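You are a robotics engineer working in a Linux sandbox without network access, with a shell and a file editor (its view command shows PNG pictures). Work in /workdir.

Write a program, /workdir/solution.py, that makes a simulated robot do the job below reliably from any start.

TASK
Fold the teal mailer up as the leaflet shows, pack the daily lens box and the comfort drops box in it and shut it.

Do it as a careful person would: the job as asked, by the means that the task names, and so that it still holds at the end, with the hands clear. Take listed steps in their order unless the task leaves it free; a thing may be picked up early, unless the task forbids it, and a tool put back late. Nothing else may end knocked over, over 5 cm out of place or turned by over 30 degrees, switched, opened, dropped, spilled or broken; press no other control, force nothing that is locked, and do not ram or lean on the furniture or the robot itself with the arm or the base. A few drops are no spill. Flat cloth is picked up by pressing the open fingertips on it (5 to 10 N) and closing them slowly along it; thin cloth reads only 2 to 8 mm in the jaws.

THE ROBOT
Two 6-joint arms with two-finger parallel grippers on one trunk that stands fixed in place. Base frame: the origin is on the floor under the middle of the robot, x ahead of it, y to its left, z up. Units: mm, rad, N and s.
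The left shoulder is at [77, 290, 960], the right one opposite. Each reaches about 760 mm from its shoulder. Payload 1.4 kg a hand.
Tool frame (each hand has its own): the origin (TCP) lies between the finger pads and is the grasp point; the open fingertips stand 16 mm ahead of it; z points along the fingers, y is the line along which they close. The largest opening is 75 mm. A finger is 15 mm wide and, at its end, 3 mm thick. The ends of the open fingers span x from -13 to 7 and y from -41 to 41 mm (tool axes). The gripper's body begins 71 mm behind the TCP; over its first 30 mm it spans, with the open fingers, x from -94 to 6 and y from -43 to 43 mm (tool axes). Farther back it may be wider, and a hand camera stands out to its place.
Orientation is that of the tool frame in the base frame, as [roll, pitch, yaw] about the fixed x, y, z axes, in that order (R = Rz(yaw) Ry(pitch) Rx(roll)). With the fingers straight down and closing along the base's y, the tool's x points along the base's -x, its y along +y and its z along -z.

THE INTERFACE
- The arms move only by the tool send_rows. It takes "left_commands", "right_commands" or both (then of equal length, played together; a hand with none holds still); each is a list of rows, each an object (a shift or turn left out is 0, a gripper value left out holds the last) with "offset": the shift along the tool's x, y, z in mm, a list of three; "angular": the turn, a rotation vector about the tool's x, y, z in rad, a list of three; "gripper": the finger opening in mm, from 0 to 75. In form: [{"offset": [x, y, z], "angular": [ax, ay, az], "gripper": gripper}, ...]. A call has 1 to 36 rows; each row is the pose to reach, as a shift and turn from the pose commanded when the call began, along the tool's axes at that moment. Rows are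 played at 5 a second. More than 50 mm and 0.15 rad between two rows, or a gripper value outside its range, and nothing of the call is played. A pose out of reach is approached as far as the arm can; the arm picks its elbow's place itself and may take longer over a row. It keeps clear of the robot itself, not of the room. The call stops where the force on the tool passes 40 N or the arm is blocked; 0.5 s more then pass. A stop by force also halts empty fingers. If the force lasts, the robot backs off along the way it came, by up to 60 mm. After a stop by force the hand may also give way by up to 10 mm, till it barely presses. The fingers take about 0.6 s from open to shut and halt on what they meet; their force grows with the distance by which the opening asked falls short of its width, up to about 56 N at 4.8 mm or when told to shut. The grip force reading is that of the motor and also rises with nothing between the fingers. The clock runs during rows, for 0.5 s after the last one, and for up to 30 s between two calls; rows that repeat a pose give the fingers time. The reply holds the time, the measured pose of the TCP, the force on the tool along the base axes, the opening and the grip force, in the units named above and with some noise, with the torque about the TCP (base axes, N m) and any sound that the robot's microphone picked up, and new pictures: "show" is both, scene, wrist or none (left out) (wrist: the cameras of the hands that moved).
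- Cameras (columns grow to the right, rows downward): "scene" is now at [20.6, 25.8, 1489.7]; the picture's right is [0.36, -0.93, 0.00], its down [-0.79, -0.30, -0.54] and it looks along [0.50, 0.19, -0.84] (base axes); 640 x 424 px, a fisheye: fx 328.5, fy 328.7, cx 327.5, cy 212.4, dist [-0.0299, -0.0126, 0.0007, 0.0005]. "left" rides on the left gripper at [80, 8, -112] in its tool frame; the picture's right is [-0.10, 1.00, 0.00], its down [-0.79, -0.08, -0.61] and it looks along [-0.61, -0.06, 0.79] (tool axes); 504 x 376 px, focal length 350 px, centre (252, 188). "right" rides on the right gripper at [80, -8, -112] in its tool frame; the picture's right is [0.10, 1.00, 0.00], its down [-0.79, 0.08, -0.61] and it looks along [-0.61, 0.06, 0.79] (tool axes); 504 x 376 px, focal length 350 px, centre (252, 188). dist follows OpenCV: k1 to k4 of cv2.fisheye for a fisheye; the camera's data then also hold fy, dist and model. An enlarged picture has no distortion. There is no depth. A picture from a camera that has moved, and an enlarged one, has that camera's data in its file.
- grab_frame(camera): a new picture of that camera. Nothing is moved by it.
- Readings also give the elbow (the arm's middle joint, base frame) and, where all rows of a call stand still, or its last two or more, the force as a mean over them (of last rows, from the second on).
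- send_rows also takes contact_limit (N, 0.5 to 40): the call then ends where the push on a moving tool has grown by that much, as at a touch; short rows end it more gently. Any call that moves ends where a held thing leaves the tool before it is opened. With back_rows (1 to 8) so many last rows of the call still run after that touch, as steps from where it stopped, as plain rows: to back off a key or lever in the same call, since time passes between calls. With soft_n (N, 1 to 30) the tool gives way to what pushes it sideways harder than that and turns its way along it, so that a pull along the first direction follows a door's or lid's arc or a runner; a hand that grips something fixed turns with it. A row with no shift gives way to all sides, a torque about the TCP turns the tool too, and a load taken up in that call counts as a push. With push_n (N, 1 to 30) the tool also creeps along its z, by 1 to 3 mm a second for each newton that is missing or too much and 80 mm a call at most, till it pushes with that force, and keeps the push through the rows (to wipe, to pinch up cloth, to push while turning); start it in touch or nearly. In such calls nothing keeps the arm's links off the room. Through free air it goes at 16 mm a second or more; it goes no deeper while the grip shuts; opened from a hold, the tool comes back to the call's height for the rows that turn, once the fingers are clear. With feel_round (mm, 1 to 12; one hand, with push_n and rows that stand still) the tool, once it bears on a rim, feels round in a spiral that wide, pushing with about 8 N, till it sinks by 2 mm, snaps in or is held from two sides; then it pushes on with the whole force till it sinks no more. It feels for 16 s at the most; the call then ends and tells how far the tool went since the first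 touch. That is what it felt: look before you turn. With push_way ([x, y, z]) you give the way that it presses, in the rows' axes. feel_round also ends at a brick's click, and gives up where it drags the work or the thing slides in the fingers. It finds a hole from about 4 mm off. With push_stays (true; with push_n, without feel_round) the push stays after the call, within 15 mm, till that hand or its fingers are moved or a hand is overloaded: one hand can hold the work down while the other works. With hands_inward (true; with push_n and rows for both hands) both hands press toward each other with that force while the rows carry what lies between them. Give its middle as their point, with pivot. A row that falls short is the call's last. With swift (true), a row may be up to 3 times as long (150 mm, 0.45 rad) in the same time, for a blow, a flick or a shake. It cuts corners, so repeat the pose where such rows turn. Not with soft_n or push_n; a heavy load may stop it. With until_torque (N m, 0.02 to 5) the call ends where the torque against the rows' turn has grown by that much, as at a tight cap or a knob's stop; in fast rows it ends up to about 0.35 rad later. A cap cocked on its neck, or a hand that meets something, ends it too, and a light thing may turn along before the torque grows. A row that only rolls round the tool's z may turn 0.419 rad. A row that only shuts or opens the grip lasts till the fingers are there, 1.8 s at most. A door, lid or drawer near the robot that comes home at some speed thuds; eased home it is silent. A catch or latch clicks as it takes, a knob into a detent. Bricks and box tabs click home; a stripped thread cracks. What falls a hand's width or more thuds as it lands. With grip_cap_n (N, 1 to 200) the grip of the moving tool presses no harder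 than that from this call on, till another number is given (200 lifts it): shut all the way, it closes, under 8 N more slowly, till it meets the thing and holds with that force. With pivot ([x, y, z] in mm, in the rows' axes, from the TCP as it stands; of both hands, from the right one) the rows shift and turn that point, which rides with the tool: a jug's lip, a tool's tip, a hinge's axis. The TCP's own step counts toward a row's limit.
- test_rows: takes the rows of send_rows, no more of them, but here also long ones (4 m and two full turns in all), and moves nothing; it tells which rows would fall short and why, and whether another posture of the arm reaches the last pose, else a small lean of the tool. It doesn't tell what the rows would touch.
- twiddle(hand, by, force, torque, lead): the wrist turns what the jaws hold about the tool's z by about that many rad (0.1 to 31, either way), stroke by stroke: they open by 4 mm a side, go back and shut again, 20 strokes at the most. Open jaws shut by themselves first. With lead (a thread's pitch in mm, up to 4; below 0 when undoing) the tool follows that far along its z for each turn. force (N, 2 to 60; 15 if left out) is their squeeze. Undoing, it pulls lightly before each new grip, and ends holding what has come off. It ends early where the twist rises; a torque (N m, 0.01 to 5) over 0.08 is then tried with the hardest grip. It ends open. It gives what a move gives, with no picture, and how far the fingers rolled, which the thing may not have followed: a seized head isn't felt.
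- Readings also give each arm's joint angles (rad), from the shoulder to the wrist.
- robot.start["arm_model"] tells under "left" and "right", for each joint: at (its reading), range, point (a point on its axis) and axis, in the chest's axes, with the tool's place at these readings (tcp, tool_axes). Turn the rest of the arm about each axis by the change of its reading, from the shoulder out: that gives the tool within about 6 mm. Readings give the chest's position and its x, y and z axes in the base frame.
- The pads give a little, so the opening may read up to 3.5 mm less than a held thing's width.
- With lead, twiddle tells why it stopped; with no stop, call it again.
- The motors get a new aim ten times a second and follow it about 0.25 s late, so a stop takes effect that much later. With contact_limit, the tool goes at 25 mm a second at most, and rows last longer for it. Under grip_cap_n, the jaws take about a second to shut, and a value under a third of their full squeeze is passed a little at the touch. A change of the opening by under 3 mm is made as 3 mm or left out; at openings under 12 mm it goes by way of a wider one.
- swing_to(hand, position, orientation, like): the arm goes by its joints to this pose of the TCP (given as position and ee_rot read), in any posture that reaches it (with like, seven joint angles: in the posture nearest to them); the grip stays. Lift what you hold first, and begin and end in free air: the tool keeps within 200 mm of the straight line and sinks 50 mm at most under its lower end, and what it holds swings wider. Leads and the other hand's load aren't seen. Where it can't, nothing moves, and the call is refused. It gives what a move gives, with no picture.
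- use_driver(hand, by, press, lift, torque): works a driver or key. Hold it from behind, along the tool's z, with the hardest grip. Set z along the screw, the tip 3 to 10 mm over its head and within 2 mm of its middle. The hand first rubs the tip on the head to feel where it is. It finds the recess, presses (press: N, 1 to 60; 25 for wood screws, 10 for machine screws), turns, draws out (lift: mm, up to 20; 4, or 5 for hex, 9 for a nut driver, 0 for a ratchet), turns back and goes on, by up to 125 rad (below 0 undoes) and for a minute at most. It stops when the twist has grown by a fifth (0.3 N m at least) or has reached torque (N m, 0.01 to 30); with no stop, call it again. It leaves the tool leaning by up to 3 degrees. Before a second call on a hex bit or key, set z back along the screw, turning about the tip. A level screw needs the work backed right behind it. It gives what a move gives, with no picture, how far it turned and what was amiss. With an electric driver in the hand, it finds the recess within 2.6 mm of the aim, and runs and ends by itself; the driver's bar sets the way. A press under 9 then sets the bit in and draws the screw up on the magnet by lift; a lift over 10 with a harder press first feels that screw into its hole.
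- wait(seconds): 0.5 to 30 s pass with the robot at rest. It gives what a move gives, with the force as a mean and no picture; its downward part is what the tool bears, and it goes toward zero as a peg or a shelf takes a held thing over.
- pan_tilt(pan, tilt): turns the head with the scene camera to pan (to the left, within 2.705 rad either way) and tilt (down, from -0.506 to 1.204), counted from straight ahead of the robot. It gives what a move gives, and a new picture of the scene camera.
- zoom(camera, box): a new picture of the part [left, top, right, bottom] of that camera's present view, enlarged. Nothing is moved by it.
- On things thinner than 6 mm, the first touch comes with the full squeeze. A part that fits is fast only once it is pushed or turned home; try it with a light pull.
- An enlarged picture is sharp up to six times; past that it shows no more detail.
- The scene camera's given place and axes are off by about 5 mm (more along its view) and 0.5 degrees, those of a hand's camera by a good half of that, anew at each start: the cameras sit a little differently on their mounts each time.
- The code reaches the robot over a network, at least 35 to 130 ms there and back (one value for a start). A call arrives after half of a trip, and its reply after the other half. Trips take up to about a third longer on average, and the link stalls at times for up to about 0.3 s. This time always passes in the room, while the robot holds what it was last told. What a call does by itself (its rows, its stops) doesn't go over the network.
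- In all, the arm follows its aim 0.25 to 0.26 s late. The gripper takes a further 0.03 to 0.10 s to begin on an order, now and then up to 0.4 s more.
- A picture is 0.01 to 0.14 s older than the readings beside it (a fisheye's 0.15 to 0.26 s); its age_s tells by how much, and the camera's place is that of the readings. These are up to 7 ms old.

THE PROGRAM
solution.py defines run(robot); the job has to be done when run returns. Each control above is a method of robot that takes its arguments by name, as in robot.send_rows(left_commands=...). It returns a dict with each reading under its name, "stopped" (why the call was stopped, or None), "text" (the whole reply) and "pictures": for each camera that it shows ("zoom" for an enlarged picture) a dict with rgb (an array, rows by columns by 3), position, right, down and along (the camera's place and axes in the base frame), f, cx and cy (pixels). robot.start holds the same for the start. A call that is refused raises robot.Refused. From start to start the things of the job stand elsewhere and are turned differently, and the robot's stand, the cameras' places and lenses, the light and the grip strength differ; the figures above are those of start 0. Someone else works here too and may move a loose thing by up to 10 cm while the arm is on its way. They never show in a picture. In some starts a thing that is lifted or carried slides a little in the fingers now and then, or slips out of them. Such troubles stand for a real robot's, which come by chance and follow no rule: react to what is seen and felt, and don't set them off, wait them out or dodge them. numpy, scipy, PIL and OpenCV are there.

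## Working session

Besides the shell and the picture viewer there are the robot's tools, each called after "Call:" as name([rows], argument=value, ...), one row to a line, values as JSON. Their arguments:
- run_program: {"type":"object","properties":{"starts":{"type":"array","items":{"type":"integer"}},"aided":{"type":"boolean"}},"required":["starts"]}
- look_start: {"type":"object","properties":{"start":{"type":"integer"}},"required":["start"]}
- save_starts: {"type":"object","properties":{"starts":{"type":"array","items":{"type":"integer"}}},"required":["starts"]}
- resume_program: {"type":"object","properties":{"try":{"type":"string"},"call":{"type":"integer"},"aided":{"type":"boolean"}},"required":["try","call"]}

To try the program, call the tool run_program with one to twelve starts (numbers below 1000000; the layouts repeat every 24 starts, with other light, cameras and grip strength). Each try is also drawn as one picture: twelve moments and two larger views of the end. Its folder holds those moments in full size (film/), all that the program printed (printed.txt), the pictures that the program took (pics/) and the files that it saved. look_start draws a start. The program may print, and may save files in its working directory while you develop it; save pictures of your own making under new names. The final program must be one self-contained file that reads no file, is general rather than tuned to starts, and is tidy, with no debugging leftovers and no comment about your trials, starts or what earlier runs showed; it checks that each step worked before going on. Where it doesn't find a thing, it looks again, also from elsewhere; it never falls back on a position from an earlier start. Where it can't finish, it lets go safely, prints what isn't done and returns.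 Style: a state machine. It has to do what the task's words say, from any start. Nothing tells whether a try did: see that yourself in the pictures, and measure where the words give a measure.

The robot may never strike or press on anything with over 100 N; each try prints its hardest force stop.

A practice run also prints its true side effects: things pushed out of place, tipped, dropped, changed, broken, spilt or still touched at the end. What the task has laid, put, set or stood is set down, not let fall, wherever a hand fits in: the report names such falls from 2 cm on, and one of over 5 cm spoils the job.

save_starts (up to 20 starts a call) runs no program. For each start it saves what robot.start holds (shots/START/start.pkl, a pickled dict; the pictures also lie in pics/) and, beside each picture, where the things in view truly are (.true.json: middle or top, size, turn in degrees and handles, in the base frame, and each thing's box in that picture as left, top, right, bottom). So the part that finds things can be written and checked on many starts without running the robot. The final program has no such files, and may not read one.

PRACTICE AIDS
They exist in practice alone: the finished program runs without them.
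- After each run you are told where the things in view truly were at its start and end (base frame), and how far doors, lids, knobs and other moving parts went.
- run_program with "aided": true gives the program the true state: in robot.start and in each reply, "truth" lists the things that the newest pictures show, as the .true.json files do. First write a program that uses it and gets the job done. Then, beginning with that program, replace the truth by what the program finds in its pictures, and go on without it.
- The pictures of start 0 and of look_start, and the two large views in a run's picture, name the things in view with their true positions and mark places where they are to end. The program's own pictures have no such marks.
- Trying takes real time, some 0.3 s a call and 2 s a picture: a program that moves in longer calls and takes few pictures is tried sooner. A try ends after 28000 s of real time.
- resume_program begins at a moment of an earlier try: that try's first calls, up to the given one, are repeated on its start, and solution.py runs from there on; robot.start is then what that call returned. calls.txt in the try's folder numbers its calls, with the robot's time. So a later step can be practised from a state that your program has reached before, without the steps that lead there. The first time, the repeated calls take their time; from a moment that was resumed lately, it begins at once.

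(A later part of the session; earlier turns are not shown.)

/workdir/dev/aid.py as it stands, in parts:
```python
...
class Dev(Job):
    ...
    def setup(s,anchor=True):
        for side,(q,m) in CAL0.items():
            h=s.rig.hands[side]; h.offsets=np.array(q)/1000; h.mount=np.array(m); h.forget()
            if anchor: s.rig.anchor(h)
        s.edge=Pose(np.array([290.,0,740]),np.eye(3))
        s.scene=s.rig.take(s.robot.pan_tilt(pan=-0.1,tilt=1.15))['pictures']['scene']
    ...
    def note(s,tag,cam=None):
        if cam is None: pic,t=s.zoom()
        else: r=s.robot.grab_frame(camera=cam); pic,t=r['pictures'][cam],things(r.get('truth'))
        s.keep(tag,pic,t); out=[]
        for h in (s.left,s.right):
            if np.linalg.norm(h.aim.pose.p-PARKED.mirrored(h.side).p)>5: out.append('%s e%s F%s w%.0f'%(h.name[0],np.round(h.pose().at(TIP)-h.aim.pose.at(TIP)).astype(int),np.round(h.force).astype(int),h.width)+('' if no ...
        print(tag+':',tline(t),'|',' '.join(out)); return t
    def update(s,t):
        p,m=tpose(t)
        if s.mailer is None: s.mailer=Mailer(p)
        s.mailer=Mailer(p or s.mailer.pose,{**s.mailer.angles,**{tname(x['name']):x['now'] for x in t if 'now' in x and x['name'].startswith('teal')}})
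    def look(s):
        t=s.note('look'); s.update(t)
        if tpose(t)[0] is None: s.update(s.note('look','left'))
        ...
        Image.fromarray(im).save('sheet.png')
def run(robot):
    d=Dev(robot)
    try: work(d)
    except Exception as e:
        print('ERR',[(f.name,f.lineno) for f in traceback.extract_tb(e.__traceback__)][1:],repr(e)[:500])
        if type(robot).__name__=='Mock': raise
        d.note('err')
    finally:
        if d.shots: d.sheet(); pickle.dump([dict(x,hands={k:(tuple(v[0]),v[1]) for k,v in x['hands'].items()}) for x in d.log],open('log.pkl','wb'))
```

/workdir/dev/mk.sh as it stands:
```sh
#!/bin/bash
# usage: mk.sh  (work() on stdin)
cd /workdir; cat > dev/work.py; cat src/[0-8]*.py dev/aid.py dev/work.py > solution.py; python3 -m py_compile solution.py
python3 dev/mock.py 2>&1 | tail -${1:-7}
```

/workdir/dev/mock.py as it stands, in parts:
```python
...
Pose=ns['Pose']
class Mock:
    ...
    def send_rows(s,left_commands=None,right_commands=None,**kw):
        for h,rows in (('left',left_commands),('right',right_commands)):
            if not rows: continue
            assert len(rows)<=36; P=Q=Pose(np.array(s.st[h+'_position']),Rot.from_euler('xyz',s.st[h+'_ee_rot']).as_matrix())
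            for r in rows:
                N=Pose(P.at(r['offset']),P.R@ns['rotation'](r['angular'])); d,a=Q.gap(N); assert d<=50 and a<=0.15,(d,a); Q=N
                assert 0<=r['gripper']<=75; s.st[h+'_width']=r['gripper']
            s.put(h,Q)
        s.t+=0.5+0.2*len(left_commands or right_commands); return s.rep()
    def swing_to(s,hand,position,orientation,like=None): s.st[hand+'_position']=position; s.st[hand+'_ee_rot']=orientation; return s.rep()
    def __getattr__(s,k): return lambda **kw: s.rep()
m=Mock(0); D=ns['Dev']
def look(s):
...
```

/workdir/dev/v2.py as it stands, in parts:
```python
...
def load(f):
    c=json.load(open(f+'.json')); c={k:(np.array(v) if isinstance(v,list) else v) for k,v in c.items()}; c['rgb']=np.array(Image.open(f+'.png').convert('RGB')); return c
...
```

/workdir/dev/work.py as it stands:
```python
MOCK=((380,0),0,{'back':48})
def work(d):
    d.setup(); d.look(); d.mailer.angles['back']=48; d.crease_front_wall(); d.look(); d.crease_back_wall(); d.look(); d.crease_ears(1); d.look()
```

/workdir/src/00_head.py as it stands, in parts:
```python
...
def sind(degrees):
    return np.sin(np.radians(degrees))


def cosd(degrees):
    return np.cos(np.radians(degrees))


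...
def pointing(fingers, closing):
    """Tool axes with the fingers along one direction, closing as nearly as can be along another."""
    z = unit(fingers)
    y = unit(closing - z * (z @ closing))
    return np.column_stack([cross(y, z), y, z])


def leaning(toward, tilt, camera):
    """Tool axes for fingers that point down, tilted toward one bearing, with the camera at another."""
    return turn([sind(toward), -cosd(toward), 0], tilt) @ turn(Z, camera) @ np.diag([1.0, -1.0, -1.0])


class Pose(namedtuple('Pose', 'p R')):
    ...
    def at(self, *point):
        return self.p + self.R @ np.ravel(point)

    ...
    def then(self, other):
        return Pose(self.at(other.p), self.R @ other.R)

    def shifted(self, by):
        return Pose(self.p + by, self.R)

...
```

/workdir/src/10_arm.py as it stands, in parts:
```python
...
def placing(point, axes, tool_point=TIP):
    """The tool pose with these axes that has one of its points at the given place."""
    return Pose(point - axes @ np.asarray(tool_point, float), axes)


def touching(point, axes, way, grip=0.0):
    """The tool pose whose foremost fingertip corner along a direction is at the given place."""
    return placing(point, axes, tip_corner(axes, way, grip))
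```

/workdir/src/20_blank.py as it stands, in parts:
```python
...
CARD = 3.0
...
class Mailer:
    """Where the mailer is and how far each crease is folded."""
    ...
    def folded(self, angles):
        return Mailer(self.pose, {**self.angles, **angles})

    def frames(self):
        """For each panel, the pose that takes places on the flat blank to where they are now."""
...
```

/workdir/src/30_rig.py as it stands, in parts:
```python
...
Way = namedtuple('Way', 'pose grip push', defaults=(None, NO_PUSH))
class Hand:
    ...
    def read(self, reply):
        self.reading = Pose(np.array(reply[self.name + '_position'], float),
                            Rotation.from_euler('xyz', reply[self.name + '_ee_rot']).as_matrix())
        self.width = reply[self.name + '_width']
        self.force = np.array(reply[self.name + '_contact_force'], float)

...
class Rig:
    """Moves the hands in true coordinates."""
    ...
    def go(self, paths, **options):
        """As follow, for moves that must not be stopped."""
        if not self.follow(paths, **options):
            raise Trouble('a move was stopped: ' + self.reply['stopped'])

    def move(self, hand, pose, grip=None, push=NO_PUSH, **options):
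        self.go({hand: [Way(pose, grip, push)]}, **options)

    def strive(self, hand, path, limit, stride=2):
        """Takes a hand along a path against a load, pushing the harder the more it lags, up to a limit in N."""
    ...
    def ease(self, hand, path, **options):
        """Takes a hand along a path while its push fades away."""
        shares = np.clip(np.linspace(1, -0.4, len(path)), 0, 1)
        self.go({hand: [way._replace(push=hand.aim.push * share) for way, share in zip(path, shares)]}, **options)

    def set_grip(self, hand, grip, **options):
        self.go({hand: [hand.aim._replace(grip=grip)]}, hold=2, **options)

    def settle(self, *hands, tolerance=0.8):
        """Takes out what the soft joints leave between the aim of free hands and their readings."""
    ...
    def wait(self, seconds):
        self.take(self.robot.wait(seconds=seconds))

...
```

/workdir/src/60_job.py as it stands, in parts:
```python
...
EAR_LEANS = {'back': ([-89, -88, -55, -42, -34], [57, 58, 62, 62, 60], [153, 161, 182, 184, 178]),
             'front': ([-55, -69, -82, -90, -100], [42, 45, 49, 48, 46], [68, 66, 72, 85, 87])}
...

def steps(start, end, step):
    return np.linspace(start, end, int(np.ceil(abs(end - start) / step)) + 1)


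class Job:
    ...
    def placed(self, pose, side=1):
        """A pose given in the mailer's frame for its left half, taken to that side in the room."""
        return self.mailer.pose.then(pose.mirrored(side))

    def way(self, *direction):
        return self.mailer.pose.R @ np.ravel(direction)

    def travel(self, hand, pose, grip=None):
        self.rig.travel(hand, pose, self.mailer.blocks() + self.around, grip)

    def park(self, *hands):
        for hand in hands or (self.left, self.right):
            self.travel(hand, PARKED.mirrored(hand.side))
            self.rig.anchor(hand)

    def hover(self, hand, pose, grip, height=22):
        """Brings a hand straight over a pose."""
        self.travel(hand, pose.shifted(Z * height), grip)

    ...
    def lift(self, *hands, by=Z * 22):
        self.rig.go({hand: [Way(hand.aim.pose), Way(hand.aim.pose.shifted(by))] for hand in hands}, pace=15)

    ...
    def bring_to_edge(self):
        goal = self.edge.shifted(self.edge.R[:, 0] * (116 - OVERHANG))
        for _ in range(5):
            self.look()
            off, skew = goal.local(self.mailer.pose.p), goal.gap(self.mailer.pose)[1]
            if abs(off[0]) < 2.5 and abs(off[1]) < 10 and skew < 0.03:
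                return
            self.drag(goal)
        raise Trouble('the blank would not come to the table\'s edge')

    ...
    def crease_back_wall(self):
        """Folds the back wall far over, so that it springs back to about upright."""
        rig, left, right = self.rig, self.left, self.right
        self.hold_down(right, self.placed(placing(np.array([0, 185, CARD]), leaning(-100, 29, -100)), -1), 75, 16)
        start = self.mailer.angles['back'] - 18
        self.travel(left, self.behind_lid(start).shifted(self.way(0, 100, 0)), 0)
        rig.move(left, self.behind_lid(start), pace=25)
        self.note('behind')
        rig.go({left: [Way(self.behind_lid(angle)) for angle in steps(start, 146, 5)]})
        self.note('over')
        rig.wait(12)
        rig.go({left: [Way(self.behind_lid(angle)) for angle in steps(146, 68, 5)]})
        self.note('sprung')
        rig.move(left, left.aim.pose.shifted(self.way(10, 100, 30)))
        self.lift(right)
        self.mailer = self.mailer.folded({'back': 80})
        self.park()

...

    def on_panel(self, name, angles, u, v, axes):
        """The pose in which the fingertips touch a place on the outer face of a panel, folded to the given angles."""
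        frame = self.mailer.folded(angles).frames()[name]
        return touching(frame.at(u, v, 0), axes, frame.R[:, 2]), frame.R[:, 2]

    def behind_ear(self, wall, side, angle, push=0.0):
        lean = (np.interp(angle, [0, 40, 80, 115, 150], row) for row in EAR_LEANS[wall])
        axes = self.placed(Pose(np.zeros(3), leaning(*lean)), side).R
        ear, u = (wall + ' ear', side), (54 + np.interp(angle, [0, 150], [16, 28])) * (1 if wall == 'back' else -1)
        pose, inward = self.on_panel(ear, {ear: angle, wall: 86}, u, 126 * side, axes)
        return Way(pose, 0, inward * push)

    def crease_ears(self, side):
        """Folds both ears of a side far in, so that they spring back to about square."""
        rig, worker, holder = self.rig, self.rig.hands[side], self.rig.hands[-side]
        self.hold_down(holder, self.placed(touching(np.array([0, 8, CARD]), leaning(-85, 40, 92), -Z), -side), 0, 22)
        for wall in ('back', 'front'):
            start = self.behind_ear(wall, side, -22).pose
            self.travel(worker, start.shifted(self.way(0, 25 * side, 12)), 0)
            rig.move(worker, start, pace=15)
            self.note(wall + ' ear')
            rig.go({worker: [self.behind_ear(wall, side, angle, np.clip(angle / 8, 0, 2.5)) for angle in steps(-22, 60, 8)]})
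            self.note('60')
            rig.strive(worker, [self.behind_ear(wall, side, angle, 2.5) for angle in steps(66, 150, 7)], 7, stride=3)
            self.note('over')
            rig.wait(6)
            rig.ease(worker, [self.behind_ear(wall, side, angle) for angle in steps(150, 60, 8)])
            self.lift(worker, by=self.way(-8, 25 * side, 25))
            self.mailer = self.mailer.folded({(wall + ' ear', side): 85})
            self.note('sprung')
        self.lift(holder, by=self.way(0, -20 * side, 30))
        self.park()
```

Call:
resume_program(try="runs/022_start0", call=119, aided=true)

```text
start 0: the program ran to its end; ended at 297 s after 171 calls; force stops 0; side effects: none; picture: runs/026_start0/film.png
truly, at the start (base frame, mm): teal mailer middle [461.0, -58.0, 741.0], turned -86.0 degrees; daily lens box middle [450.0, 282.0, 750.0], turned 140.0 degrees; teal mailer inside top [465.0, -57.0, 743.0], turned -86.0 degrees; comfort drops box middle [468.0, -362.0, 749.0], turned -164.0 degrees; teal mailer left front ear middle [370.0, 45.0, 741.0], turned to -0.0 degrees (shut 90.0, open 0.0); teal mailer left inner wall middle [448.0, 131.0, 741.0], turned to 0.0 degrees (shut 90.0, open 0.0); teal mailer left wall top middle [450.0, 97.0, 741.0], turned to 0.0 degrees (shut 90.0, open 0.0); teal mailer left outer wall middle [453.0, 62.0, 741.0], turned to -0.0 degrees (shut 90.0, open 0.0); teal mailer front wall middle [376.0, -63.0, 741.0], turned to 0.0 degrees (shut 90.0, open 0.0); teal mailer left back ear middle [537.0, 56.0, 741.0], turned to 0.0 degrees (shut 90.0, open 0.0); mailing box middle [617.0, -518.0, 770.0], turned 155.0 degrees; teal mailer back wall middle [546.0, -52.0, 741.0], turned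 to -0.0 degrees (shut 90.0, open 0.0); teal mailer right front ear middle [384.0, -172.0, 741.0], turned to -0.0 degrees (shut 90.0, open 0.0); teal mailer left lid wing middle [623.0, 53.0, 741.0], turned to 0.0 degrees (shut 90.0, open 0.0); teal mailer right inner wall middle [473.0, -246.0, 741.0], turned to 0.0 degrees (shut 90.0, open 0.0); teal mailer right outer wall middle [469.0, -177.0, 741.0], turned to -0.0 degrees (shut 90.0, open 0.0)
truly, at the end (base frame, mm): teal mailer middle [382.0, -1.0, 741.0], turned -90.0 degrees; daily lens box middle [450.0, 282.0, 750.0], turned 140.0 degrees; teal mailer inside top [386.0, -1.0, 743.0], turned -90.0 degrees; comfort drops box middle [468.0, -362.0, 749.0], turned -164.0 degrees; teal mailer right inner wall middle [382.0, -190.0, 742.0], turned to 0.2 degrees (shut 90.0, open 0.0); teal mailer left inner wall middle [383.0, 188.0, 742.0], turned to -0.0 degrees (shut 90.0, open 0.0); teal mailer right wall top middle [382.0, -156.0, 742.0], turned to -0.2 degrees (shut 90.0, open 0.0); teal mailer left wall top middle [383.0, 154.0, 742.0], turned to 0.1 degrees (shut 90.0, open 0.0); teal mailer right front ear middle [317.0, -110.0, 769.0], turned to -1.1 degrees (shut 90.0, open 0.0); teal mailer right lid wing middle [465.0, -101.0, 854.0], turned to 0.0 degrees (shut 90.0, open 0.0); teal mailer left lid wing middle [463.0, 99.0, 854.0], turned to 4.1 degrees (shut 90.0, open 0.0); teal mailer right outer wall middle [382.0, -121.0, 742.0], turned to 0.0 degrees (shut 90.0, open 0.0); teal mailer left front ear middle [340.0, 87.0, 778.0], turned to 82.5 degrees (shut 90.0, open 0.0); teal mailer left outer wall middle [383.0, 119.0, 742.0], turned to 0.0 degrees (shut 90.0, open 0.0); teal mailer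 left back ear middle [438.0, 107.0, 772.0], turned to 15.2 degrees (shut 90.0, open 0.0); teal mailer right back ear middle [444.0, -110.0, 771.0], turned to -1.1 degrees (shut 90.0, open 0.0)
truly, parts that move: teal mailer left front ear turns from 90 (shut) to 0 (open) degrees: -0 at the start, -4.4 to 147.8 on the way, 82.5 at the end; teal mailer left inner wall turns from 90 (shut) to 0 (open) degrees: 0 at the start, 0 to 0 on the way, -0 at the end; teal mailer left wall top turns from 90 (shut) to 0 (open) degrees: 0 at the start, 0 to 0.1 on the way, 0.1 at the end; teal mailer left outer wall turns from 90 (shut) to 0 (open) degrees: -0 at the start, -0 to -0 on the way, 0 at the end; teal mailer front wall turns from 90 (shut) to 0 (open) degrees: 0 at the start, 0 to 136.9 on the way, 69.2 at the end; teal mailer left back ear turns from 90 (shut) to 0 (open) degrees: 0 at the start, -1.1 to 20.3 on the way, 15.2 at the end; teal mailer back wall turns from 90 (shut) to 0 (open) degrees: -0 at the start, -0 to 80.1 on the way, 75.3 at the end; teal mailer right front ear turns from 90 (shut) to 0 (open) degrees: -0 at the start, -4.4 to 1.4 on the way, -1.1 at the end
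look: M(382,-1,741) y0 t0  | 
hooked: M(382,-1,741) y0 t0 back=47 Lw=4 | l e[-1  2 -5] F[ 0  0 27] w0 P[  0   0 -25] r e[ 0 -2  0] F[-1 -2  3] w75
over: M(382,-1,741) y0 t0 front=137 back=47 Lfe=-4 Rfe=-4 Lw=4 | l e[-1  2 -6] F[ 3 -2 26] w0 P[ -3   0 -25] r e[-2  1 -1] F[-2  1  6] w30 P[ 3  1 -5]
sprung: M(382,-1,741) y0 t0 front=81 back=47 Lw=4 | l e[-2  2 -6] F[ 2 -1 26] w0 P[ -3   0 -25] r e[-1 -1  0] F[ 2  1 -2] w67
look: M(382,-1,742) y0 t0  | 
behind: M(382,-1,742) y0 t0 Lw=4 back=49 | l e[-2  2 -2] F[ 6  0 -3] w0 r e[0 0 2] F[ 3  0 22] w75 P[  0   0 -16]
over: M(382,-1,742) y0 t0 Lw=4 lid=14 Rbe=-2 front=81 | l e[0 0 1] F[0 1 3] w0 r e[0 0 2] F[ 3  0 24] w75 P[  0   0 -16]
sprung: M(382,-1,742) y0 t0 Lw=4 back=80 | l e[0 0 0] F[-4  0  0] w0 r e[0 0 2] F[ 1  0 24] w75 P[  0   0 -16]
look: M(382,-1,742) y0 t0 Lw=4 | 
back ear: M(382,-1,741) y0 t0 front=81 back=80 Lw=4 | l e[-2  1  0] F[0 1 2] w0 r e[-3 -1 -3] F[-1 -2 27] w0 P[  0   0 -22]
60: M(382,-1,741) y0 t0 Lbe=20 front=81 back=80 Lw=4 | l e[-11  -3   1] F[ 2  1 -2] w0 P[-1 -2  0] r e[-3 -1 -3] F[-2 -2 28] w0 P[  0   0 -22]
over: M(382,-1,741) y0 t0 Lbe=20 front=81 back=80 Lw=4 | l e[ 0  1 -1] F[ 0  0 -3] w0 P[ 2 -2 -2] r e[-3 -1 -3] F[-1 -1 28] w0 P[  0   0 -22]
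sprung: M(382,-1,741) y0 t0 front=81 Lbe=15 back=75 Lw=4 | l e[2 2 0] F[ 2 -1 -2] w0 r e[-3 -1 -3] F[-1 -1 27] w0 P[  0   0 -22]
front ear: M(382,-1,741) y0 t0 front=81 back=75 Lbe=15 | l e[-2 -1  0] F[-1  1  2] w0 r e[-3 -1 -3] F[-1 -1 28] w0 P[  0   0 -22]
60: M(382,-1,741) y0 t0 Lfe=65 front=89 back=75 Lbe=15 Lw=4 | l e[ 4 -5  3] F[-3  1  2] w0 P[ 1 -2  0] r e[-3 -1 -3] F[-1 -1 28] w0 P[  0   0 -22]
over: M(382,-1,741) y0 t0 Lfe=143 front=69 back=75 Lbe=15 Lw=4 | l e[-1 -1  0] F[0 0 1] w0 P[0 0 0] r e[-3 -1 -3] F[-1 -1 28] w0 P[  0   0 -22]
sprung: M(382,-1,741) y0 t0 Lfe=82 front=69 back=75 Lbe=15 Lw=4 | l e[ 3 -2  0] F[ 2 -1 -2] w0 r e[-3 -1 -3] F[-1 -2 28] w0 P[  0   0 -22]
look: M(382,-1,741) y0 t0 Lw=4 Lfe=82 Lbe=15 |
```

View /workdir/runs/026_start0/sheet.png

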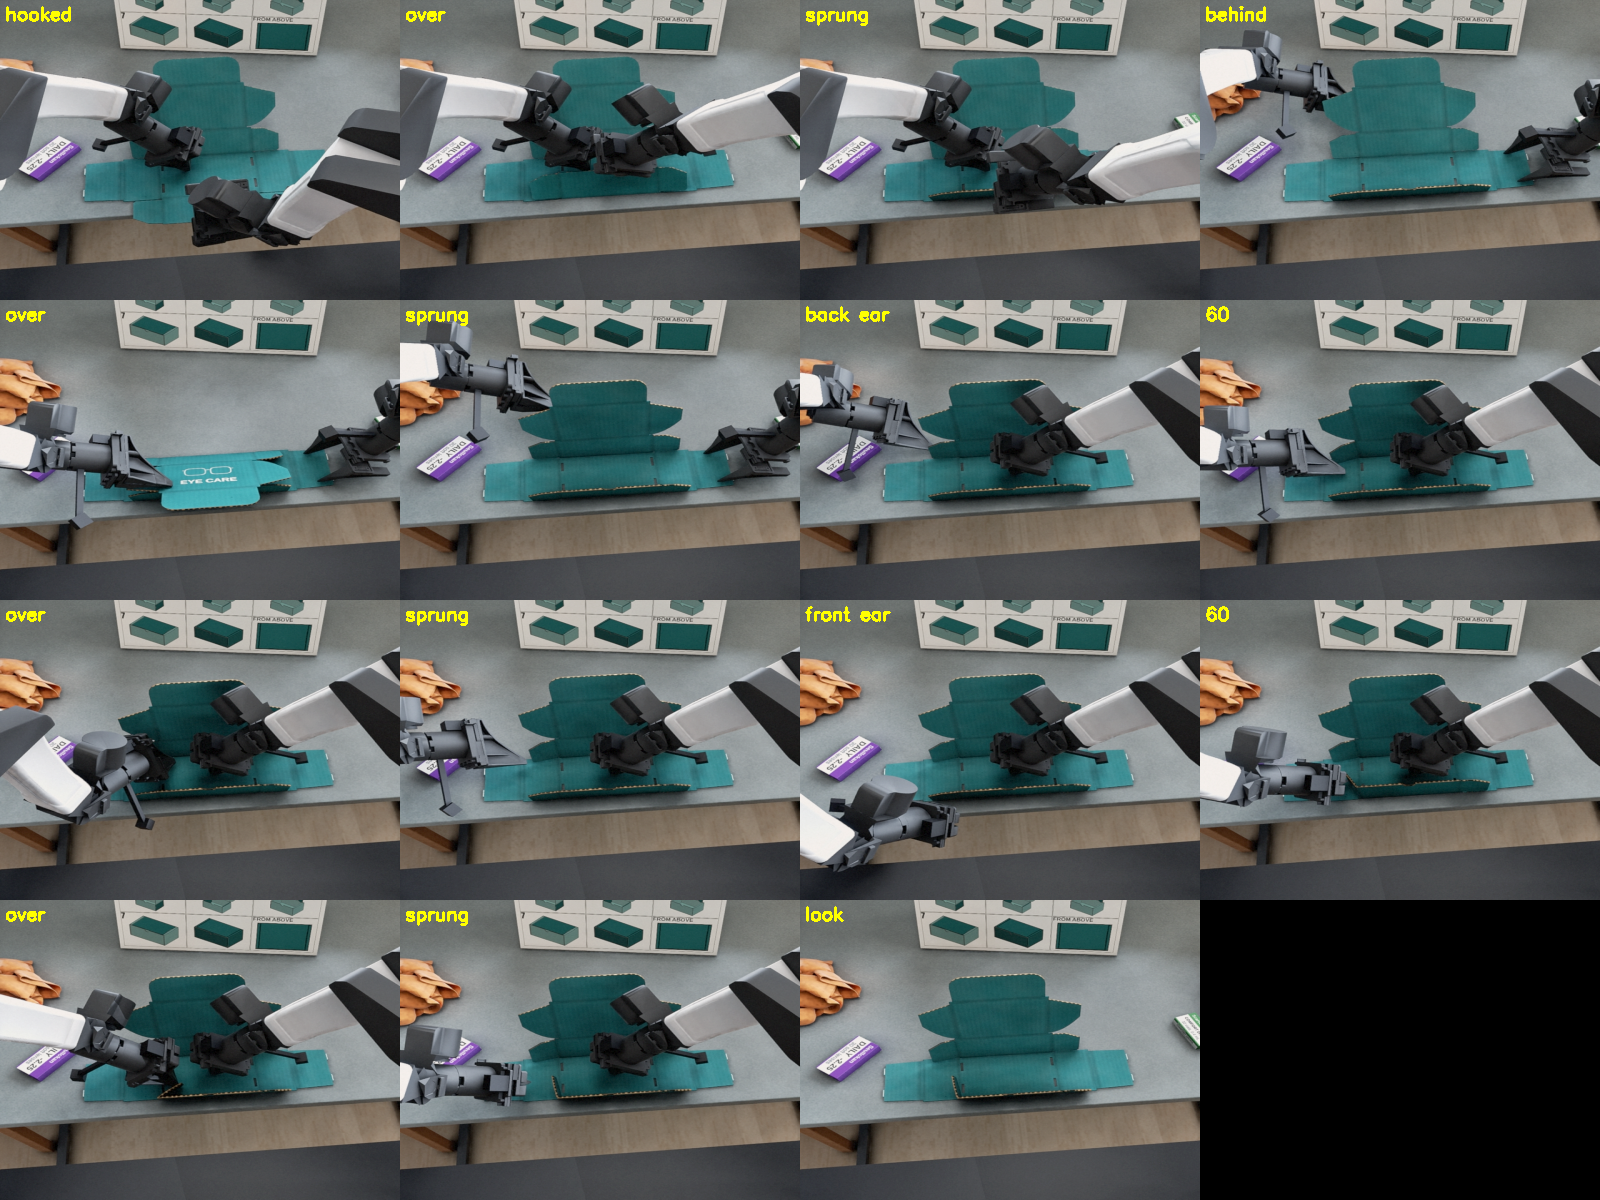

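```bash
cd /workdir; python3 - <<'EOF'
s=open('src/60_job.py').read()
a=s.index("    def on_panel("); b=s.index("    def crease_ears")
s=s[:a]+'''    def behind_ear(self, wall, side, angle, push=0.0):
        """The hand of that side with its fingertips against the outer face of an ear, low down."""
        axes = leaning(*(np.interp(angle, [0, 40, 80, 115, 150], row) for row in EAR_LEANS[wall]))
        spot, inward = outer_face((wall + ' ear', 1), {(wall + ' ear', 1): angle, wall: 82}, 71 if wall == 'back' else -71, 119)
        return self.on_side(Way(touching(spot, axes, inward), 0, inward * push), side)

'''+s[b:]
s=s.replace('''def steps(start''','''def outer_face(name, angles, u, v):
    """Where a place on a panel's outer face is in the mailer's frame at these angles, and which way is inward there."""
    frame = Mailer(Pose(np.zeros(3), np.eye(3)), angles).frames()[name]
    return frame.at(u, v, 0), frame.R[:, 2]


def steps(start''')
s=s.replace('''    def way(self, *direction):''','''    def on_side(self, way, side):
        return Way(self.placed(way.pose, side), way.grip, self.way(way.push * [1, side, 1]))

    def way(self, *direction):''')
a=s.index("            self.note(wall + ' ear')"); b=s.index("            self.note('over')\n            rig.wait(6)")
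s=s[:a]+'''            rig.go({worker: [self.behind_ear(wall, side, angle, np.clip(angle / 10, 0, 1.5)) for angle in steps(-22, 20, 8)]})
            rig.strive(worker, [self.behind_ear(wall, side, angle, 2) for angle in steps(28, 152, 8)], 7, stride=3)
'''+s[b:]
s=s.replace("start = self.behind_ear(wall, side, -22).pose","start = self.behind_ear(wall, side, -25).pose").replace("steps(-22, 20, 8)","steps(-25, 20, 8)")
s=s.rstrip()+'''

    # ------------------------------------------------------------ side walls

    def astride_front(self, side, angle):
        """The hand of that side with the front wall between its fingers."""
        frame = Mailer(Pose(np.zeros(3), np.eye(3)), {'front': angle}).frames()['front']
        return self.placed(frame.then(placing(np.array([-80, 45, CARD / 2]), pointing([cosd(35), -sind(35), 0], Z))), side)

    def rolling_side(self, side, fold, push=0.0):
        """The hand of that side on a side wall whose three creases are folded by so many degrees in all."""
        inward_lean, forward_lean, u = (np.interp(fold, [20, 50, 90, 120, 180], row) for row in (
            [58, 52, 22, 0, 0], [0, 0, 15, 28, 28], [-30, -30, -20, -5, 2]))
        axes = pointing([np.tan(np.radians(forward_lean)), -np.tan(np.radians(inward_lean)), -1], Y)
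        over = max(fold - 90, 0)
        angles = {('outer', 1): min(fold, 90), ('top', 1): min(over / 2, 90), ('inner', 1): over - min(over / 2, 90)}
        ramp = 103 - inward_lean
        if fold < ramp:
            rim, inward = outer_face(('inner', 1), angles, u, 218)
            spot = rim - 22 * (Y * cosd(ramp) + Z * sind(ramp))
        else:
            spot, inward = outer_face(('inner', 1), angles, u, np.interp(fold, [50, 120], [196, 203]))
        grip = np.interp(fold, [115, 165], [0, 64]) if fold < 180 else np.interp(fold, [195, 225], [97, 90.5]) - spot[1]
        tip = (np.interp(fold, [90, 150], [1.5, 7]), -grip / 2 - np.interp(fold, [150, 210], [2.5, 0]), 16)
        return self.on_side(Way(placing(spot, axes, tip), grip, inward * push), side)

    def roll_side_wall(self, side):
        """Raises a side wall, rolls its inner half over the ears and squeezes its tabs into their slots."""
        rig, worker, holder = self.rig, self.rig.hands[side], self.rig.hands[-side]
        under = self.rolling_side(side, 20).pose
        outside = under.shifted(self.way(0, 40 * side, 8))
        self.hover(worker, outside, 0)
        astride = self.astride_front(-side, self.mailer.angles['front'])
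        self.travel(holder, astride.shifted(Z * 55), 28)
        rig.move(holder, astride, pace=15)
        rig.settle(holder)
        rig.set_grip(holder, 0)
        rig.move(holder, self.astride_front(-side, 78).shifted(Z * 60), pace=12)
        rig.go({worker: [Way(outside), Way(under)]}, pace=12)
        self.note('under')
        upright = self.astride_front(-side, 88)
        rig.go({holder: [Way(upright.shifted(Z * 5)), Way(upright), Way(upright, push=-Z * 10), Way(upright, push=-Z * 20)]}, pace=12)
        self.note('down')
        rig.strive(worker, [self.rolling_side(side, fold, 2) for fold in steps(20, 90, 5)], 6, stride=4)
        self.note('90')
        rig.go({holder: [holder.aim._replace(push=self.way(0, 2 * side, -20))]})
        rig.strive(worker, [self.rolling_side(side, fold, 4) for fold in steps(96, 180, 7)], 9)
        self.note('180')
        rig.go({holder: [holder.aim._replace(push=-Z * 20)]})
        rig.strive(worker, [self.rolling_side(side, fold)._replace(push=-Z * 4) for fold in steps(187, 215, 7)], 9)
        self.note('215')
        rig.ease(worker, [self.rolling_side(side, fold) for fold in steps(222, 250, 7)])
        self.note('250')
        rig.ease(worker, [self.rolling_side(side, fold) for fold in steps(257, 270, 7)])
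        rig.set_grip(worker, 0)
        print(rig.reply['text'][-300:])
        self.note('squeezed')
        rig.set_grip(worker, 30)
        self.note('open')
        self.lift(worker, by=self.way(-30, 0, 70))
        rig.move(holder, upright)
        rig.set_grip(holder, 28)
        self.lift(holder, by=Z * 55)
        self.mailer = self.mailer.folded({(name, side): 90 for name in ('outer', 'top', 'inner')})
        self.park()


'''
open('src/60_job.py','w').write(s)
s=open('dev/mock.py').read()
s=s.replace("        s.t+=0.5+0.2*len(left","""        B={sd:ns['arm_balls'](sd,ns['inverse'](sd,Pose(np.array(s.st[h+'_position']),Rot.from_euler('xyz',s.st[h+'_ee_rot']).as_matrix())),s.st[h+'_width']) for h,sd in (('left',1),('right',-1))}
        g=(np.linalg.norm(B[1][0][:,None]-B[-1][0],axis=2)-B[1][1][:,None]-B[-1][1]).min(); b=min((np.linalg.norm(np.maximum(abs(c-[40,0,880])-[112,405,13],0),axis=1)-r).min() for c,r in B.values())
        if min(g,b)<10:
            f=[x for x in __import__('traceback').extract_stack() if x.filename=='<string>'][2]; W[f.name,f.lineno]=np.minimum(W.get((f.name,f.lineno),99),[round(g),round(b)])
        s.t+=0.5+0.2*len(left""").replace("m=Mock(0);","W={}; m=Mock(0);")+"if W: print('tight (arms, body):',W)\n"
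open('dev/mock.py','w').write(s)
s=open('dev/aid.py').read()
s=s.replace("def run(robot):","""_take=Rig.take
def take(s,reply):
    t=[l for l in reply.get('text','').split('\\n') if 'click' in l or 'thud' in l or 'sound' in l or 'heard' in l]
    if t: print('SOUND',t)
    return _take(s,reply)
Rig.take=take
def run(robot):""")
open('dev/aid.py','w').write(s)
EOF
sed -i "/print(rig.reply\['text'\]\[-300:\])/d" src/60_job.py
dev/mk.sh <<'EOF'
MOCK=((380,0),0,{'back':80,'front':80})
def work(d):
    d.setup(); d.look(); d.mailer.angles.update(back=80,front=80); d.crease_ears(1); d.crease_ears(-1); d.look(); d.roll_side_wall(1); d.look()
EOF
grep -E "swing" runs/026_start0/calls.txt | tr '\n' ';'
```

```text
mock ok 245 calls 167 s; cpu 2.7
1 1.3 s swing_to;2 2.1 s swing_to;7 7.0 s swing_to;10 9.5 s swing_to;69 53.7 s swing_to;72 57.4 s swing_to;116 97.7 s swing_to;119 103.5 s swing_to;120 104.3 s swing_to;121 105.1 s swing_to;174 164.5 s swing_to;177 169.8 s swing_to;207 211.9 s swing_to;210 215.6 s swing_to;286 291.9 s swing_to;289 297.1 s swing_to;
```

Call:
resume_program(try="runs/026_start0", call=210, aided=true)

```text
start 0: the program ran to its end; ended at 451 s after 254 calls; force stops 0; side effects: none; picture: runs/027_start0/film.png
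truly, at the start (base frame, mm): teal mailer middle [461.0, -58.0, 741.0], turned -86.0 degrees; daily lens box middle [450.0, 282.0, 750.0], turned 140.0 degrees; teal mailer inside top [465.0, -57.0, 743.0], turned -86.0 degrees; comfort drops box middle [468.0, -362.0, 749.0], turned -164.0 degrees; teal mailer left front ear middle [370.0, 45.0, 741.0], turned to -0.0 degrees (shut 90.0, open 0.0); teal mailer left inner wall middle [448.0, 131.0, 741.0], turned to 0.0 degrees (shut 90.0, open 0.0); teal mailer left wall top middle [450.0, 97.0, 741.0], turned to 0.0 degrees (shut 90.0, open 0.0); teal mailer left outer wall middle [453.0, 62.0, 741.0], turned to -0.0 degrees (shut 90.0, open 0.0); teal mailer front wall middle [376.0, -63.0, 741.0], turned to 0.0 degrees (shut 90.0, open 0.0); teal mailer left back ear middle [537.0, 56.0, 741.0], turned to 0.0 degrees (shut 90.0, open 0.0); mailing box middle [617.0, -518.0, 770.0], turned 155.0 degrees; teal mailer back wall middle [546.0, -52.0, 741.0], turned to -0.0 degrees (shut 90.0, open 0.0); teal mailer right front ear middle [384.0, -172.0, 741.0], turned to -0.0 degrees (shut 90.0, open 0.0); teal mailer left lid wing middle [623.0, 53.0, 741.0], turned to 0.0 degrees (shut 90.0, open 0.0); teal mailer right inner wall middle [473.0, -246.0, 741.0], turned to 0.0 degrees (shut 90.0, open 0.0); teal mailer right outer wall middle [469.0, -177.0, 741.0], turned to -0.0 degrees (shut 90.0, open 0.0)
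truly, at the end (base frame, mm): teal mailer middle [380.0, 5.0, 741.0], turned -90.0 degrees; daily lens box middle [450.0, 282.0, 750.0], turned 140.0 degrees; teal mailer inside top [384.0, 5.0, 743.0], turned -90.0 degrees; comfort drops box middle [468.0, -362.0, 749.0], turned -164.0 degrees; teal mailer left inner wall middle [380.0, 194.0, 743.0], turned to 0.2 degrees (shut 90.0, open 0.0); teal mailer right inner wall middle [380.0, -184.0, 742.0], turned to 0.2 degrees (shut 90.0, open 0.0); teal mailer left wall top middle [380.0, 160.0, 742.0], turned to 0.3 degrees (shut 90.0, open 0.0); teal mailer right wall top middle [380.0, -150.0, 742.0], turned to -0.2 degrees (shut 90.0, open 0.0); teal mailer left outer wall middle [380.0, 125.0, 742.0], turned to 0.7 degrees (shut 90.0, open 0.0); teal mailer left front ear middle [345.0, 95.0, 775.0], turned to 78.2 degrees (shut 90.0, open 0.0); teal mailer left lid wing middle [475.0, 105.0, 850.0], turned to 4.0 degrees (shut 90.0, open 0.0); teal mailer right outer wall middle [380.0, -115.0, 742.0], turned to 0.0 degrees (shut 90.0, open 0.0); teal mailer right lid wing middle [476.0, -95.0, 849.0], turned to 0.0 degrees (shut 90.0, open 0.0); teal mailer right front ear middle [345.0, -80.0, 775.0], turned to 89.3 degrees (shut 90.0, open 0.0); teal mailer left back ear middle [424.0, 98.0, 778.0], turned to 70.2 degrees (shut 90.0, open 0.0); teal mailer right back ear middle [423.0, -83.0, 778.0], turned to 83.0 degrees (shut 90.0, open 0.0)
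truly, parts that move: teal mailer left front ear turns from 90 (shut) to 0 (open) degrees: -0 at the start, -4.4 to 150.8 on the way, 78.2 at the end; teal mailer left inner wall turns from 90 (shut) to 0 (open) degrees: 0 at the start, 0 to 0.2 on the way, 0.2 at the end; teal mailer left wall top turns from 90 (shut) to 0 (open) degrees: 0 at the start, 0 to 0.3 on the way, 0.3 at the end; teal mailer left outer wall turns from 90 (shut) to 0 (open) degrees: -0 at the start, -0 to 3.5 on the way, 0.7 at the end; teal mailer front wall turns from 90 (shut) to 0 (open) degrees: 0 at the start, 0 to 136.9 on the way, 81.8 at the end; teal mailer left back ear turns from 90 (shut) to 0 (open) degrees: 0 at the start, -1.1 to 141.7 on the way, 70.2 at the end; teal mailer back wall turns from 90 (shut) to 0 (open) degrees: -0 at the start, -0 to 83 on the way, 68.8 at the end; teal mailer right front ear turns from 90 (shut) to 0 (open) degrees: -0 at the start, -4.4 to 152.8 on the way, 89.3 at the end
Lw=4 | 
over: M(382,-1,741) y0 t0 Lbe=140 front=81 back=67 Lw=4 | l e[2 1 0] F[ 0  1 -1] w0 P[ 2 -2 -2] r e[-4 -1 -4] F[-1 -2 30] w0 P[  0   0 -22]
sprung: M(382,-1,741) y0 t0 front=81 Lbe=82 back=67 Lw=4 | l e[2 0 0] F[ 2 -1 -2] w0 r e[-4 -1 -4] F[-1 -2 30] w0 P[  0   0 -22]
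over: M(382,-1,741) y0 t0 Lfe=150 front=70 back=67 Lbe=82 | l e[-3  0  0] F[-1  1  1] w0 P[-1 -1 -1] r e[-4 -1 -4] F[-2 -2 31] w0 P[  0   0 -22]
sprung: M(382,-1,741) y0 t0 Lfe=89 front=70 back=67 Lbe=82 | l e[ 3 -2  1] F[ 2  0 -2] w0 r e[-3 -2 -4] F[-1 -2 30] w0 P[  0   0 -22]
over: M(383,-1,741) y0 t0 Rbe=143 front=70 back=68 Lfe=89 Lbe=82 | l e[-4  3 -7] F[-1  0 27] w0 P[  0   0 -22] r e[ 1  0 -1] F[-1  0 -1] w0 P[ 2  2 -2]
sprung: M(383,-1,741) y0 t0 Rbe=83 front=70 back=68 Lfe=89 Lbe=82 | l e[-4  3 -7] F[-1  2 28] w0 P[  0   0 -22] r e[ 3 -2 -1] F[ 2  0 -3] w0
over: M(383,-1,741) y0 t0 Rfe=152 front=71 back=68 Lfe=89 Rbe=83 Lbe=82 | l e[-4  3 -7] F[-1  1 28] w0 P[  0   0 -22] r e[-3  0  0] F[-2 -2  3] w0 P[-1  0 -1]
sprung: M(383,-1,741) y0 t0 Rfe=90 front=71 back=68 Lfe=89 Lbe=82 Rbe=83 | l e[-4  3 -7] F[-1  0 29] w0 P[  0   0 -22] r e[0 0 0] F[ 3  2 -3] w0
look: M(383,-1,741) y0 t0 Rfe=90 Lfe=89 Lw=4 Rbe=83 Lbe=82 | 
under: M(373,-22,770) y-2 t20 Rfe=89 front=61 Rbe=83 Lo=4 Lfe=89 back=68 Lbe=82 | l e[ 2  5 -6] F[ 2  7 -2] w0 r e[ -7 -17  -7] F[ 1 -4  0] w2
down: M(378,4,742) y0 t0 Rfe=89 front=88 Rbe=83 Lfe=89 back=69 Lbe=82 | l e[ 3  0 -2] F[ 1  1 -2] w0 r e[-3 -2 -1] F[ 0  2 30] w2 P[  0   0 -20]
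90: M(378,4,742) y0 t0 Rfe=89 front=88 Lfe=89 Rbe=83 Lbe=82 Lw=4 back=69 | l e[ 0 -1  1] F[ 0  0 -2] w0 P[ 0  0 -1] r e[-3 -2 -1] F[-2  0 29] w2 P[  0   0 -20]
180: M(378,4,742) y0 t0 Rfe=89 front=88 Lfe=89 Lbe=82 Lw=4 Rbe=83 back=69 | l e[ 0  0 -1] F[ 2 -2 -1] w58 P[ 0  0 -1] r e[-4  0 -1] F[-2 -1 26] w2 P[  0   2 -20]
215: M(379,4,742) y0 t0 Rfe=89 Lfe=89 Lbe=82 front=88 back=69 Rbe=83 Lw=4 | l e[ 0  0 -2] F[ 2 -2  0] w48 P[ 1  0 -2] r e[-3 -2 -1] F[-3 -1 28] w2 P[  0   0 -20]
250: M(379,4,742) y0 t0 Rfe=89 Lfe=87 Lbe=82 front=88 back=69 Rbe=83 Lw=4 | l e[ 3 -1  0] F[0 0 3] w26 r e[-3 -2 -1] F[-3  0 27] w2 P[  0   0 -20]
squeezed: M(379,4,742) y0 t0 Rfe=89 Lbe=81 Lfe=92 front=88 back=69 Rbe=83 Lw=4 | l e[ 5 -4  0] F[ 3 -2  1] w0 r e[-3 -2 -1] F[-2  0 28] w2 P[  0   0 -20]
open: M(379,4,742) y0 t0 Rfe=89 Lbe=70 Lfe=78 front=88 back=69 Rbe=83 Lw=4 | l e[ 5 -3 -1] F[ 3 -1  1] w30 r e[-3 -2 -1] F[-2  0 28] w2 P[  0   0 -20]
look: M(380,5,741) y0 t0 Lfe=78 Lw=4 Rfe=89 Lbe=70 Rbe=83 |
```

```bash
cd /workdir; cat > dev/sh.py <<'EOF'
import sys,pickle,numpy as np,cv2
from PIL import Image
L=pickle.load(open(f'/workdir/runs/{sys.argv[1]}/log.pkl','rb')); sel=[]
for a in sys.argv[2:]:
    t,_,k=a.partition(':'); sel.append([x for x in L if x['tag']==t][int(k or -1)])
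w=int(1500/min(len(sel),3)); hh=w*3//4; cols=min(len(sel),3); im=np.zeros((-(-len(sel)//cols)*hh,cols*w,3),np.uint8)
for i,s in enumerate(sel):
    x=(255*(cv2.resize(s['pic']['rgb'],(w,hh),interpolation=cv2.INTER_AREA)/255.)**0.7).astype(np.uint8); cv2.putText(x,s['tag'],(5,20),0,0.6,(255,255,0),2)
    im[i//cols*hh:i//cols*hh+hh,i%cols*w:i%cols*w+w]=x
Image.fromarray(im).save('/workdir/pics/s.png')
EOF
python3 dev/sh.py 027_start0 look:1 under down; grep -E "swing" runs/027_start0/calls.txt | tail -8| tr '\n' ';'
```

```text
211 216.4 s swing_to;212 217.2 s swing_to;291 296.5 s swing_to;294 301.7 s swing_to;369 378.0 s swing_to;372 384.0 s swing_to;460 445.4 s swing_to;463 450.9 s swing_to;
```

View /workdir/pics/s.png

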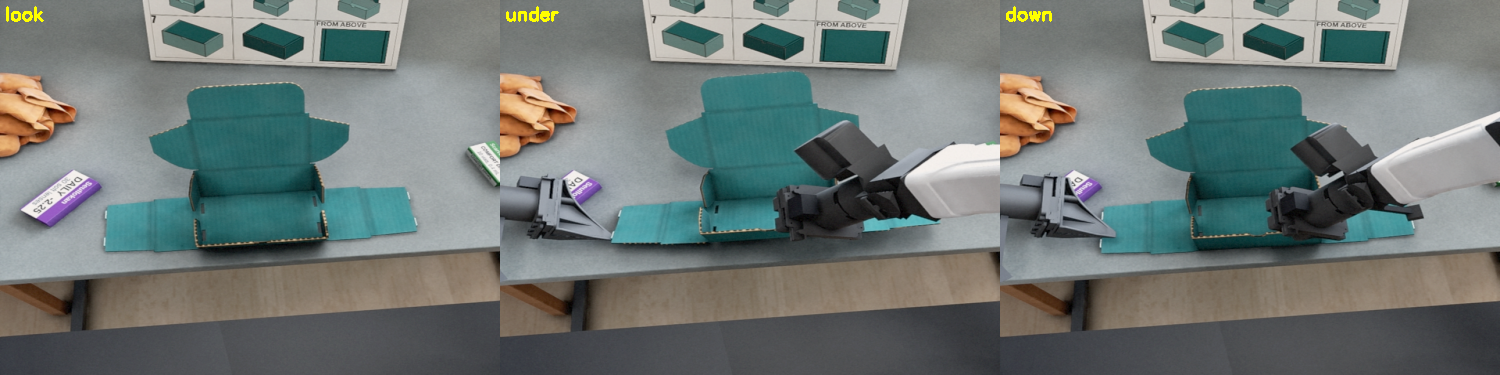

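```bash
cd /workdir; python3 - <<'EOF'
import pickle,numpy as np
np.set_printoptions(precision=1,suppress=True)
L=pickle.load(open('runs/027_start0/log.pkl','rb'))
for x in L:
    if x['tag'] in('under',):
        print([(t['name'][12:],t['centre']) for t in x['truth'] if 'wall' in t['name'] or t['name']=='teal mailer'])
        for k,((p,R),w) in x['hands'].items(): print(k,p+R@[1.5,0,16],R[:,2])
EOF
```

```text
[('', [373.0, -22.0, 770.0]), ('left inner wall', [382.0, 167.0, 758.0]), ('front wall', [316.0, -15.0, 818.0]), ('left wall top', [380.0, 132.0, 759.0]), ('right outer wall', [368.0, -141.0, 781.0]), ('left outer wall', [378.0, 98.0, 760.0]), ('right wall top', [366.0, -176.0, 784.0]), ('back wall', [444.0, -24.0, 776.0]), ('right inner wall', [365.0, -210.0, 787.0])]
1 [354.8 200.1 761.2] [ 0.  -0.8 -0.5]
-1 [316.6 -63.3 820.4] [ 0.2  0.5 -0.8]
```

```bash
cd /workdir; python3 - <<'EOF'
s=open('src/60_job.py').read()
s=s.replace("self.astride_front(-side, 78).shifted(Z * 60), pace=12)","self.astride_front(-side, 66).shifted(Z * 85), pace=15)")
s=s.replace("        self.note('down')\n","        self.look()\n")
open('src/60_job.py','w').write(s)
EOF
dev/mk.sh <<'EOF'
MOCK=((380,0),0,{'back':70,'front':70})
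def work(d):
    d.setup(); d.half=75; d.look(); d.mailer.angles.update(back=68,front=71); d.roll_side_wall(1); d.look()
EOF
```

```text
mock ok 96 calls 54 s; cpu 0.6
```

Call:
resume_program(try="runs/027_start0", call=372, aided=true)

```text
start 0: the program ran to its end; ended at 436 s after 76 calls; force stops 0; side effects: order mailer front is still touched; order mailer left side is still touched; order mailer left inner is still touched; picture: runs/028_start0/film.png
truly, at the start (base frame, mm): teal mailer middle [461.0, -58.0, 741.0], turned -86.0 degrees; daily lens box middle [450.0, 282.0, 750.0], turned 140.0 degrees; teal mailer inside top [465.0, -57.0, 743.0], turned -86.0 degrees; comfort drops box middle [468.0, -362.0, 749.0], turned -164.0 degrees; teal mailer left front ear middle [370.0, 45.0, 741.0], turned to -0.0 degrees (shut 90.0, open 0.0); teal mailer left inner wall middle [448.0, 131.0, 741.0], turned to 0.0 degrees (shut 90.0, open 0.0); teal mailer left wall top middle [450.0, 97.0, 741.0], turned to 0.0 degrees (shut 90.0, open 0.0); teal mailer left outer wall middle [453.0, 62.0, 741.0], turned to -0.0 degrees (shut 90.0, open 0.0); teal mailer front wall middle [376.0, -63.0, 741.0], turned to 0.0 degrees (shut 90.0, open 0.0); teal mailer left back ear middle [537.0, 56.0, 741.0], turned to 0.0 degrees (shut 90.0, open 0.0); mailing box middle [617.0, -518.0, 770.0], turned 155.0 degrees; teal mailer back wall middle [546.0, -52.0, 741.0], turned to -0.0 degrees (shut 90.0, open 0.0); teal mailer right front ear middle [384.0, -172.0, 741.0], turned to -0.0 degrees (shut 90.0, open 0.0); teal mailer left lid wing middle [623.0, 53.0, 741.0], turned to 0.0 degrees (shut 90.0, open 0.0); teal mailer right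 inner wall middle [473.0, -246.0, 741.0], turned to 0.0 degrees (shut 90.0, open 0.0); teal mailer right outer wall middle [469.0, -177.0, 741.0], turned to -0.0 degrees (shut 90.0, open 0.0)
truly, at the end (base frame, mm): teal mailer middle [379.0, 0.0, 741.0], turned -90.0 degrees; daily lens box middle [450.0, 282.0, 750.0], turned 140.0 degrees; teal mailer inside top [383.0, 0.0, 743.0], turned -90.0 degrees; teal mailer left inner wall middle [379.0, 69.0, 782.0], turned to 106.5 degrees (shut 90.0, open 0.0); teal mailer left wall top middle [379.0, 86.0, 807.0], turned to 45.4 degrees (shut 90.0, open 0.0); teal mailer left outer wall middle [379.0, 88.0, 773.0], turned to 89.0 degrees (shut 90.0, open 0.0); teal mailer left front ear middle [348.0, 85.0, 773.0], turned to 89.4 degrees (shut 90.0, open 0.0); teal mailer right front ear middle [348.0, -85.0, 773.0], turned to 90.2 degrees (shut 90.0, open 0.0); teal mailer left back ear middle [423.0, 85.0, 778.0], turned to 89.0 degrees (shut 90.0, open 0.0); teal mailer front wall middle [324.0, -1.0, 773.0], turned to 87.6 degrees (shut 90.0, open 0.0); teal mailer right outer wall middle [380.0, -121.0, 742.0], turned to 0.4 degrees (shut 90.0, open 0.0); teal mailer right back ear middle [423.0, -88.0, 778.0], turned to 83.1 degrees (shut 90.0, open 0.0); teal mailer back wall middle [446.0, 0.0, 771.0], turned to 67.4 degrees (shut 90.0, open 0.0); teal mailer left lid wing middle [476.0, 100.0, 849.0], turned to 4.1 degrees (shut 90.0, open 0.0); teal mailer right wall top middle [380.0, -155.0, 742.0], turned to -0.2 degrees (shut 90.0, open 0.0); teal mailer lid middle [477.0, 0.0, 848.0], turned to 0.6 degrees (shut 90.0, open 0.0)
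truly, parts that move: teal mailer left front ear turns from 90 (shut) to 0 (open) degrees: -0 at the start, -1.1 to 150.8 on the way, 89.4 at the end; teal mailer left inner wall turns from 90 (shut) to 0 (open) degrees: 0 at the start, 0 to 106.5 on the way, 106.5 at the end; teal mailer left wall top turns from 90 (shut) to 0 (open) degrees: 0 at the start, 0 to 69.7 on the way, 45.4 at the end; teal mailer left outer wall turns from 90 (shut) to 0 (open) degrees: -0 at the start, -0 to 90.4 on the way, 89 at the end; teal mailer front wall turns from 90 (shut) to 0 (open) degrees: 0 at the start, 0 to 91.8 on the way, 87.6 at the end; teal mailer left back ear turns from 90 (shut) to 0 (open) degrees: 0 at the start, -1.1 to 141.7 on the way, 89 at the end; teal mailer back wall turns from 90 (shut) to 0 (open) degrees: -0 at the start, -0 to 83 on the way, 67.4 at the end; teal mailer right front ear turns from 90 (shut) to 0 (open) degrees: -0 at the start, -1.1 to 152.8 on the way, 90.2 at the end
look: M(383,-1,741) y0 t0 Rfe=90 Lfe=89 Lw=4 Rbe=83 Lbe=82 | 
under: M(375,3,814) y1 t14 Rfe=90 front=53 Rbe=83 Lfe=89 Lbe=82 back=68 | l e[ 0  0 -1] F[ 3  1 -2] w0 r e[-2  1  0] F[ 0  0 -3] w2
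look: M(379,0,742) y0 t0 Li=6 Rfe=90 front=88 Lt=7 Lo=13 Rbe=83 Lfe=89 back=68 Lbe=82 | l e[ 2  0 -2] F[ 1  1 -4] w0 r e[-1 -2 -4] F[-2 -1 24] w2 P[  0   0 -20]
90: M(379,0,742) y0 t0 Rfe=90 Li=5 front=88 Lt=6 Lfe=89 Lo=84 Rbe=83 Lbe=87 Lw=4 back=68 | l e[1 0 0] F[4 0 0] w0 P[ 0  0 -1] r e[-2 -2 -4] F[-2 -2 24] w2 P[  0   0 -20]
180: M(379,0,741) y0 t0 Lt=70 Li=20 Rfe=90 Lo=88 front=88 Lfe=89 Lbe=95 Rbe=83 Lw=4 back=68 | l e[-1  3 -2] F[-2  1  1] w58 P[ 1  0 -2] r e[-2  0 -2] F[-1 -3 24] w2 P[  0   2 -20]
215: M(379,0,741) y0 t0 Li=68 Lt=57 Lo=89 Rfe=90 Lfe=89 Lbe=93 front=88 back=68 Rbe=83 Lw=4 | l e[-1 -1 -3] F[-3  2  4] w49 P[ 0  0 -3] r e[-1 -2 -3] F[ 0  1 24] w2 P[  0   0 -20]
ERR [('work', 897), ('roll_side_wall', 805), ('ease', 432), ('go', 414)] Trouble('a move was stopped: stopped in row 5 (left hand): the held thing left the tool; the commanded pose is now the measured one')
err: M(379,0,741) y0 t0 Li=106 Lt=46 Lo=89 Lfe=89 Rfe=90 Lbe=89 front=88 Rbe=83 back=67 Lw=4 | l e[0 0 0] F[-4  3  9] w26 r e[4 3 2] F[ 0 -1 11] w2 P[  0   0 -20]
```

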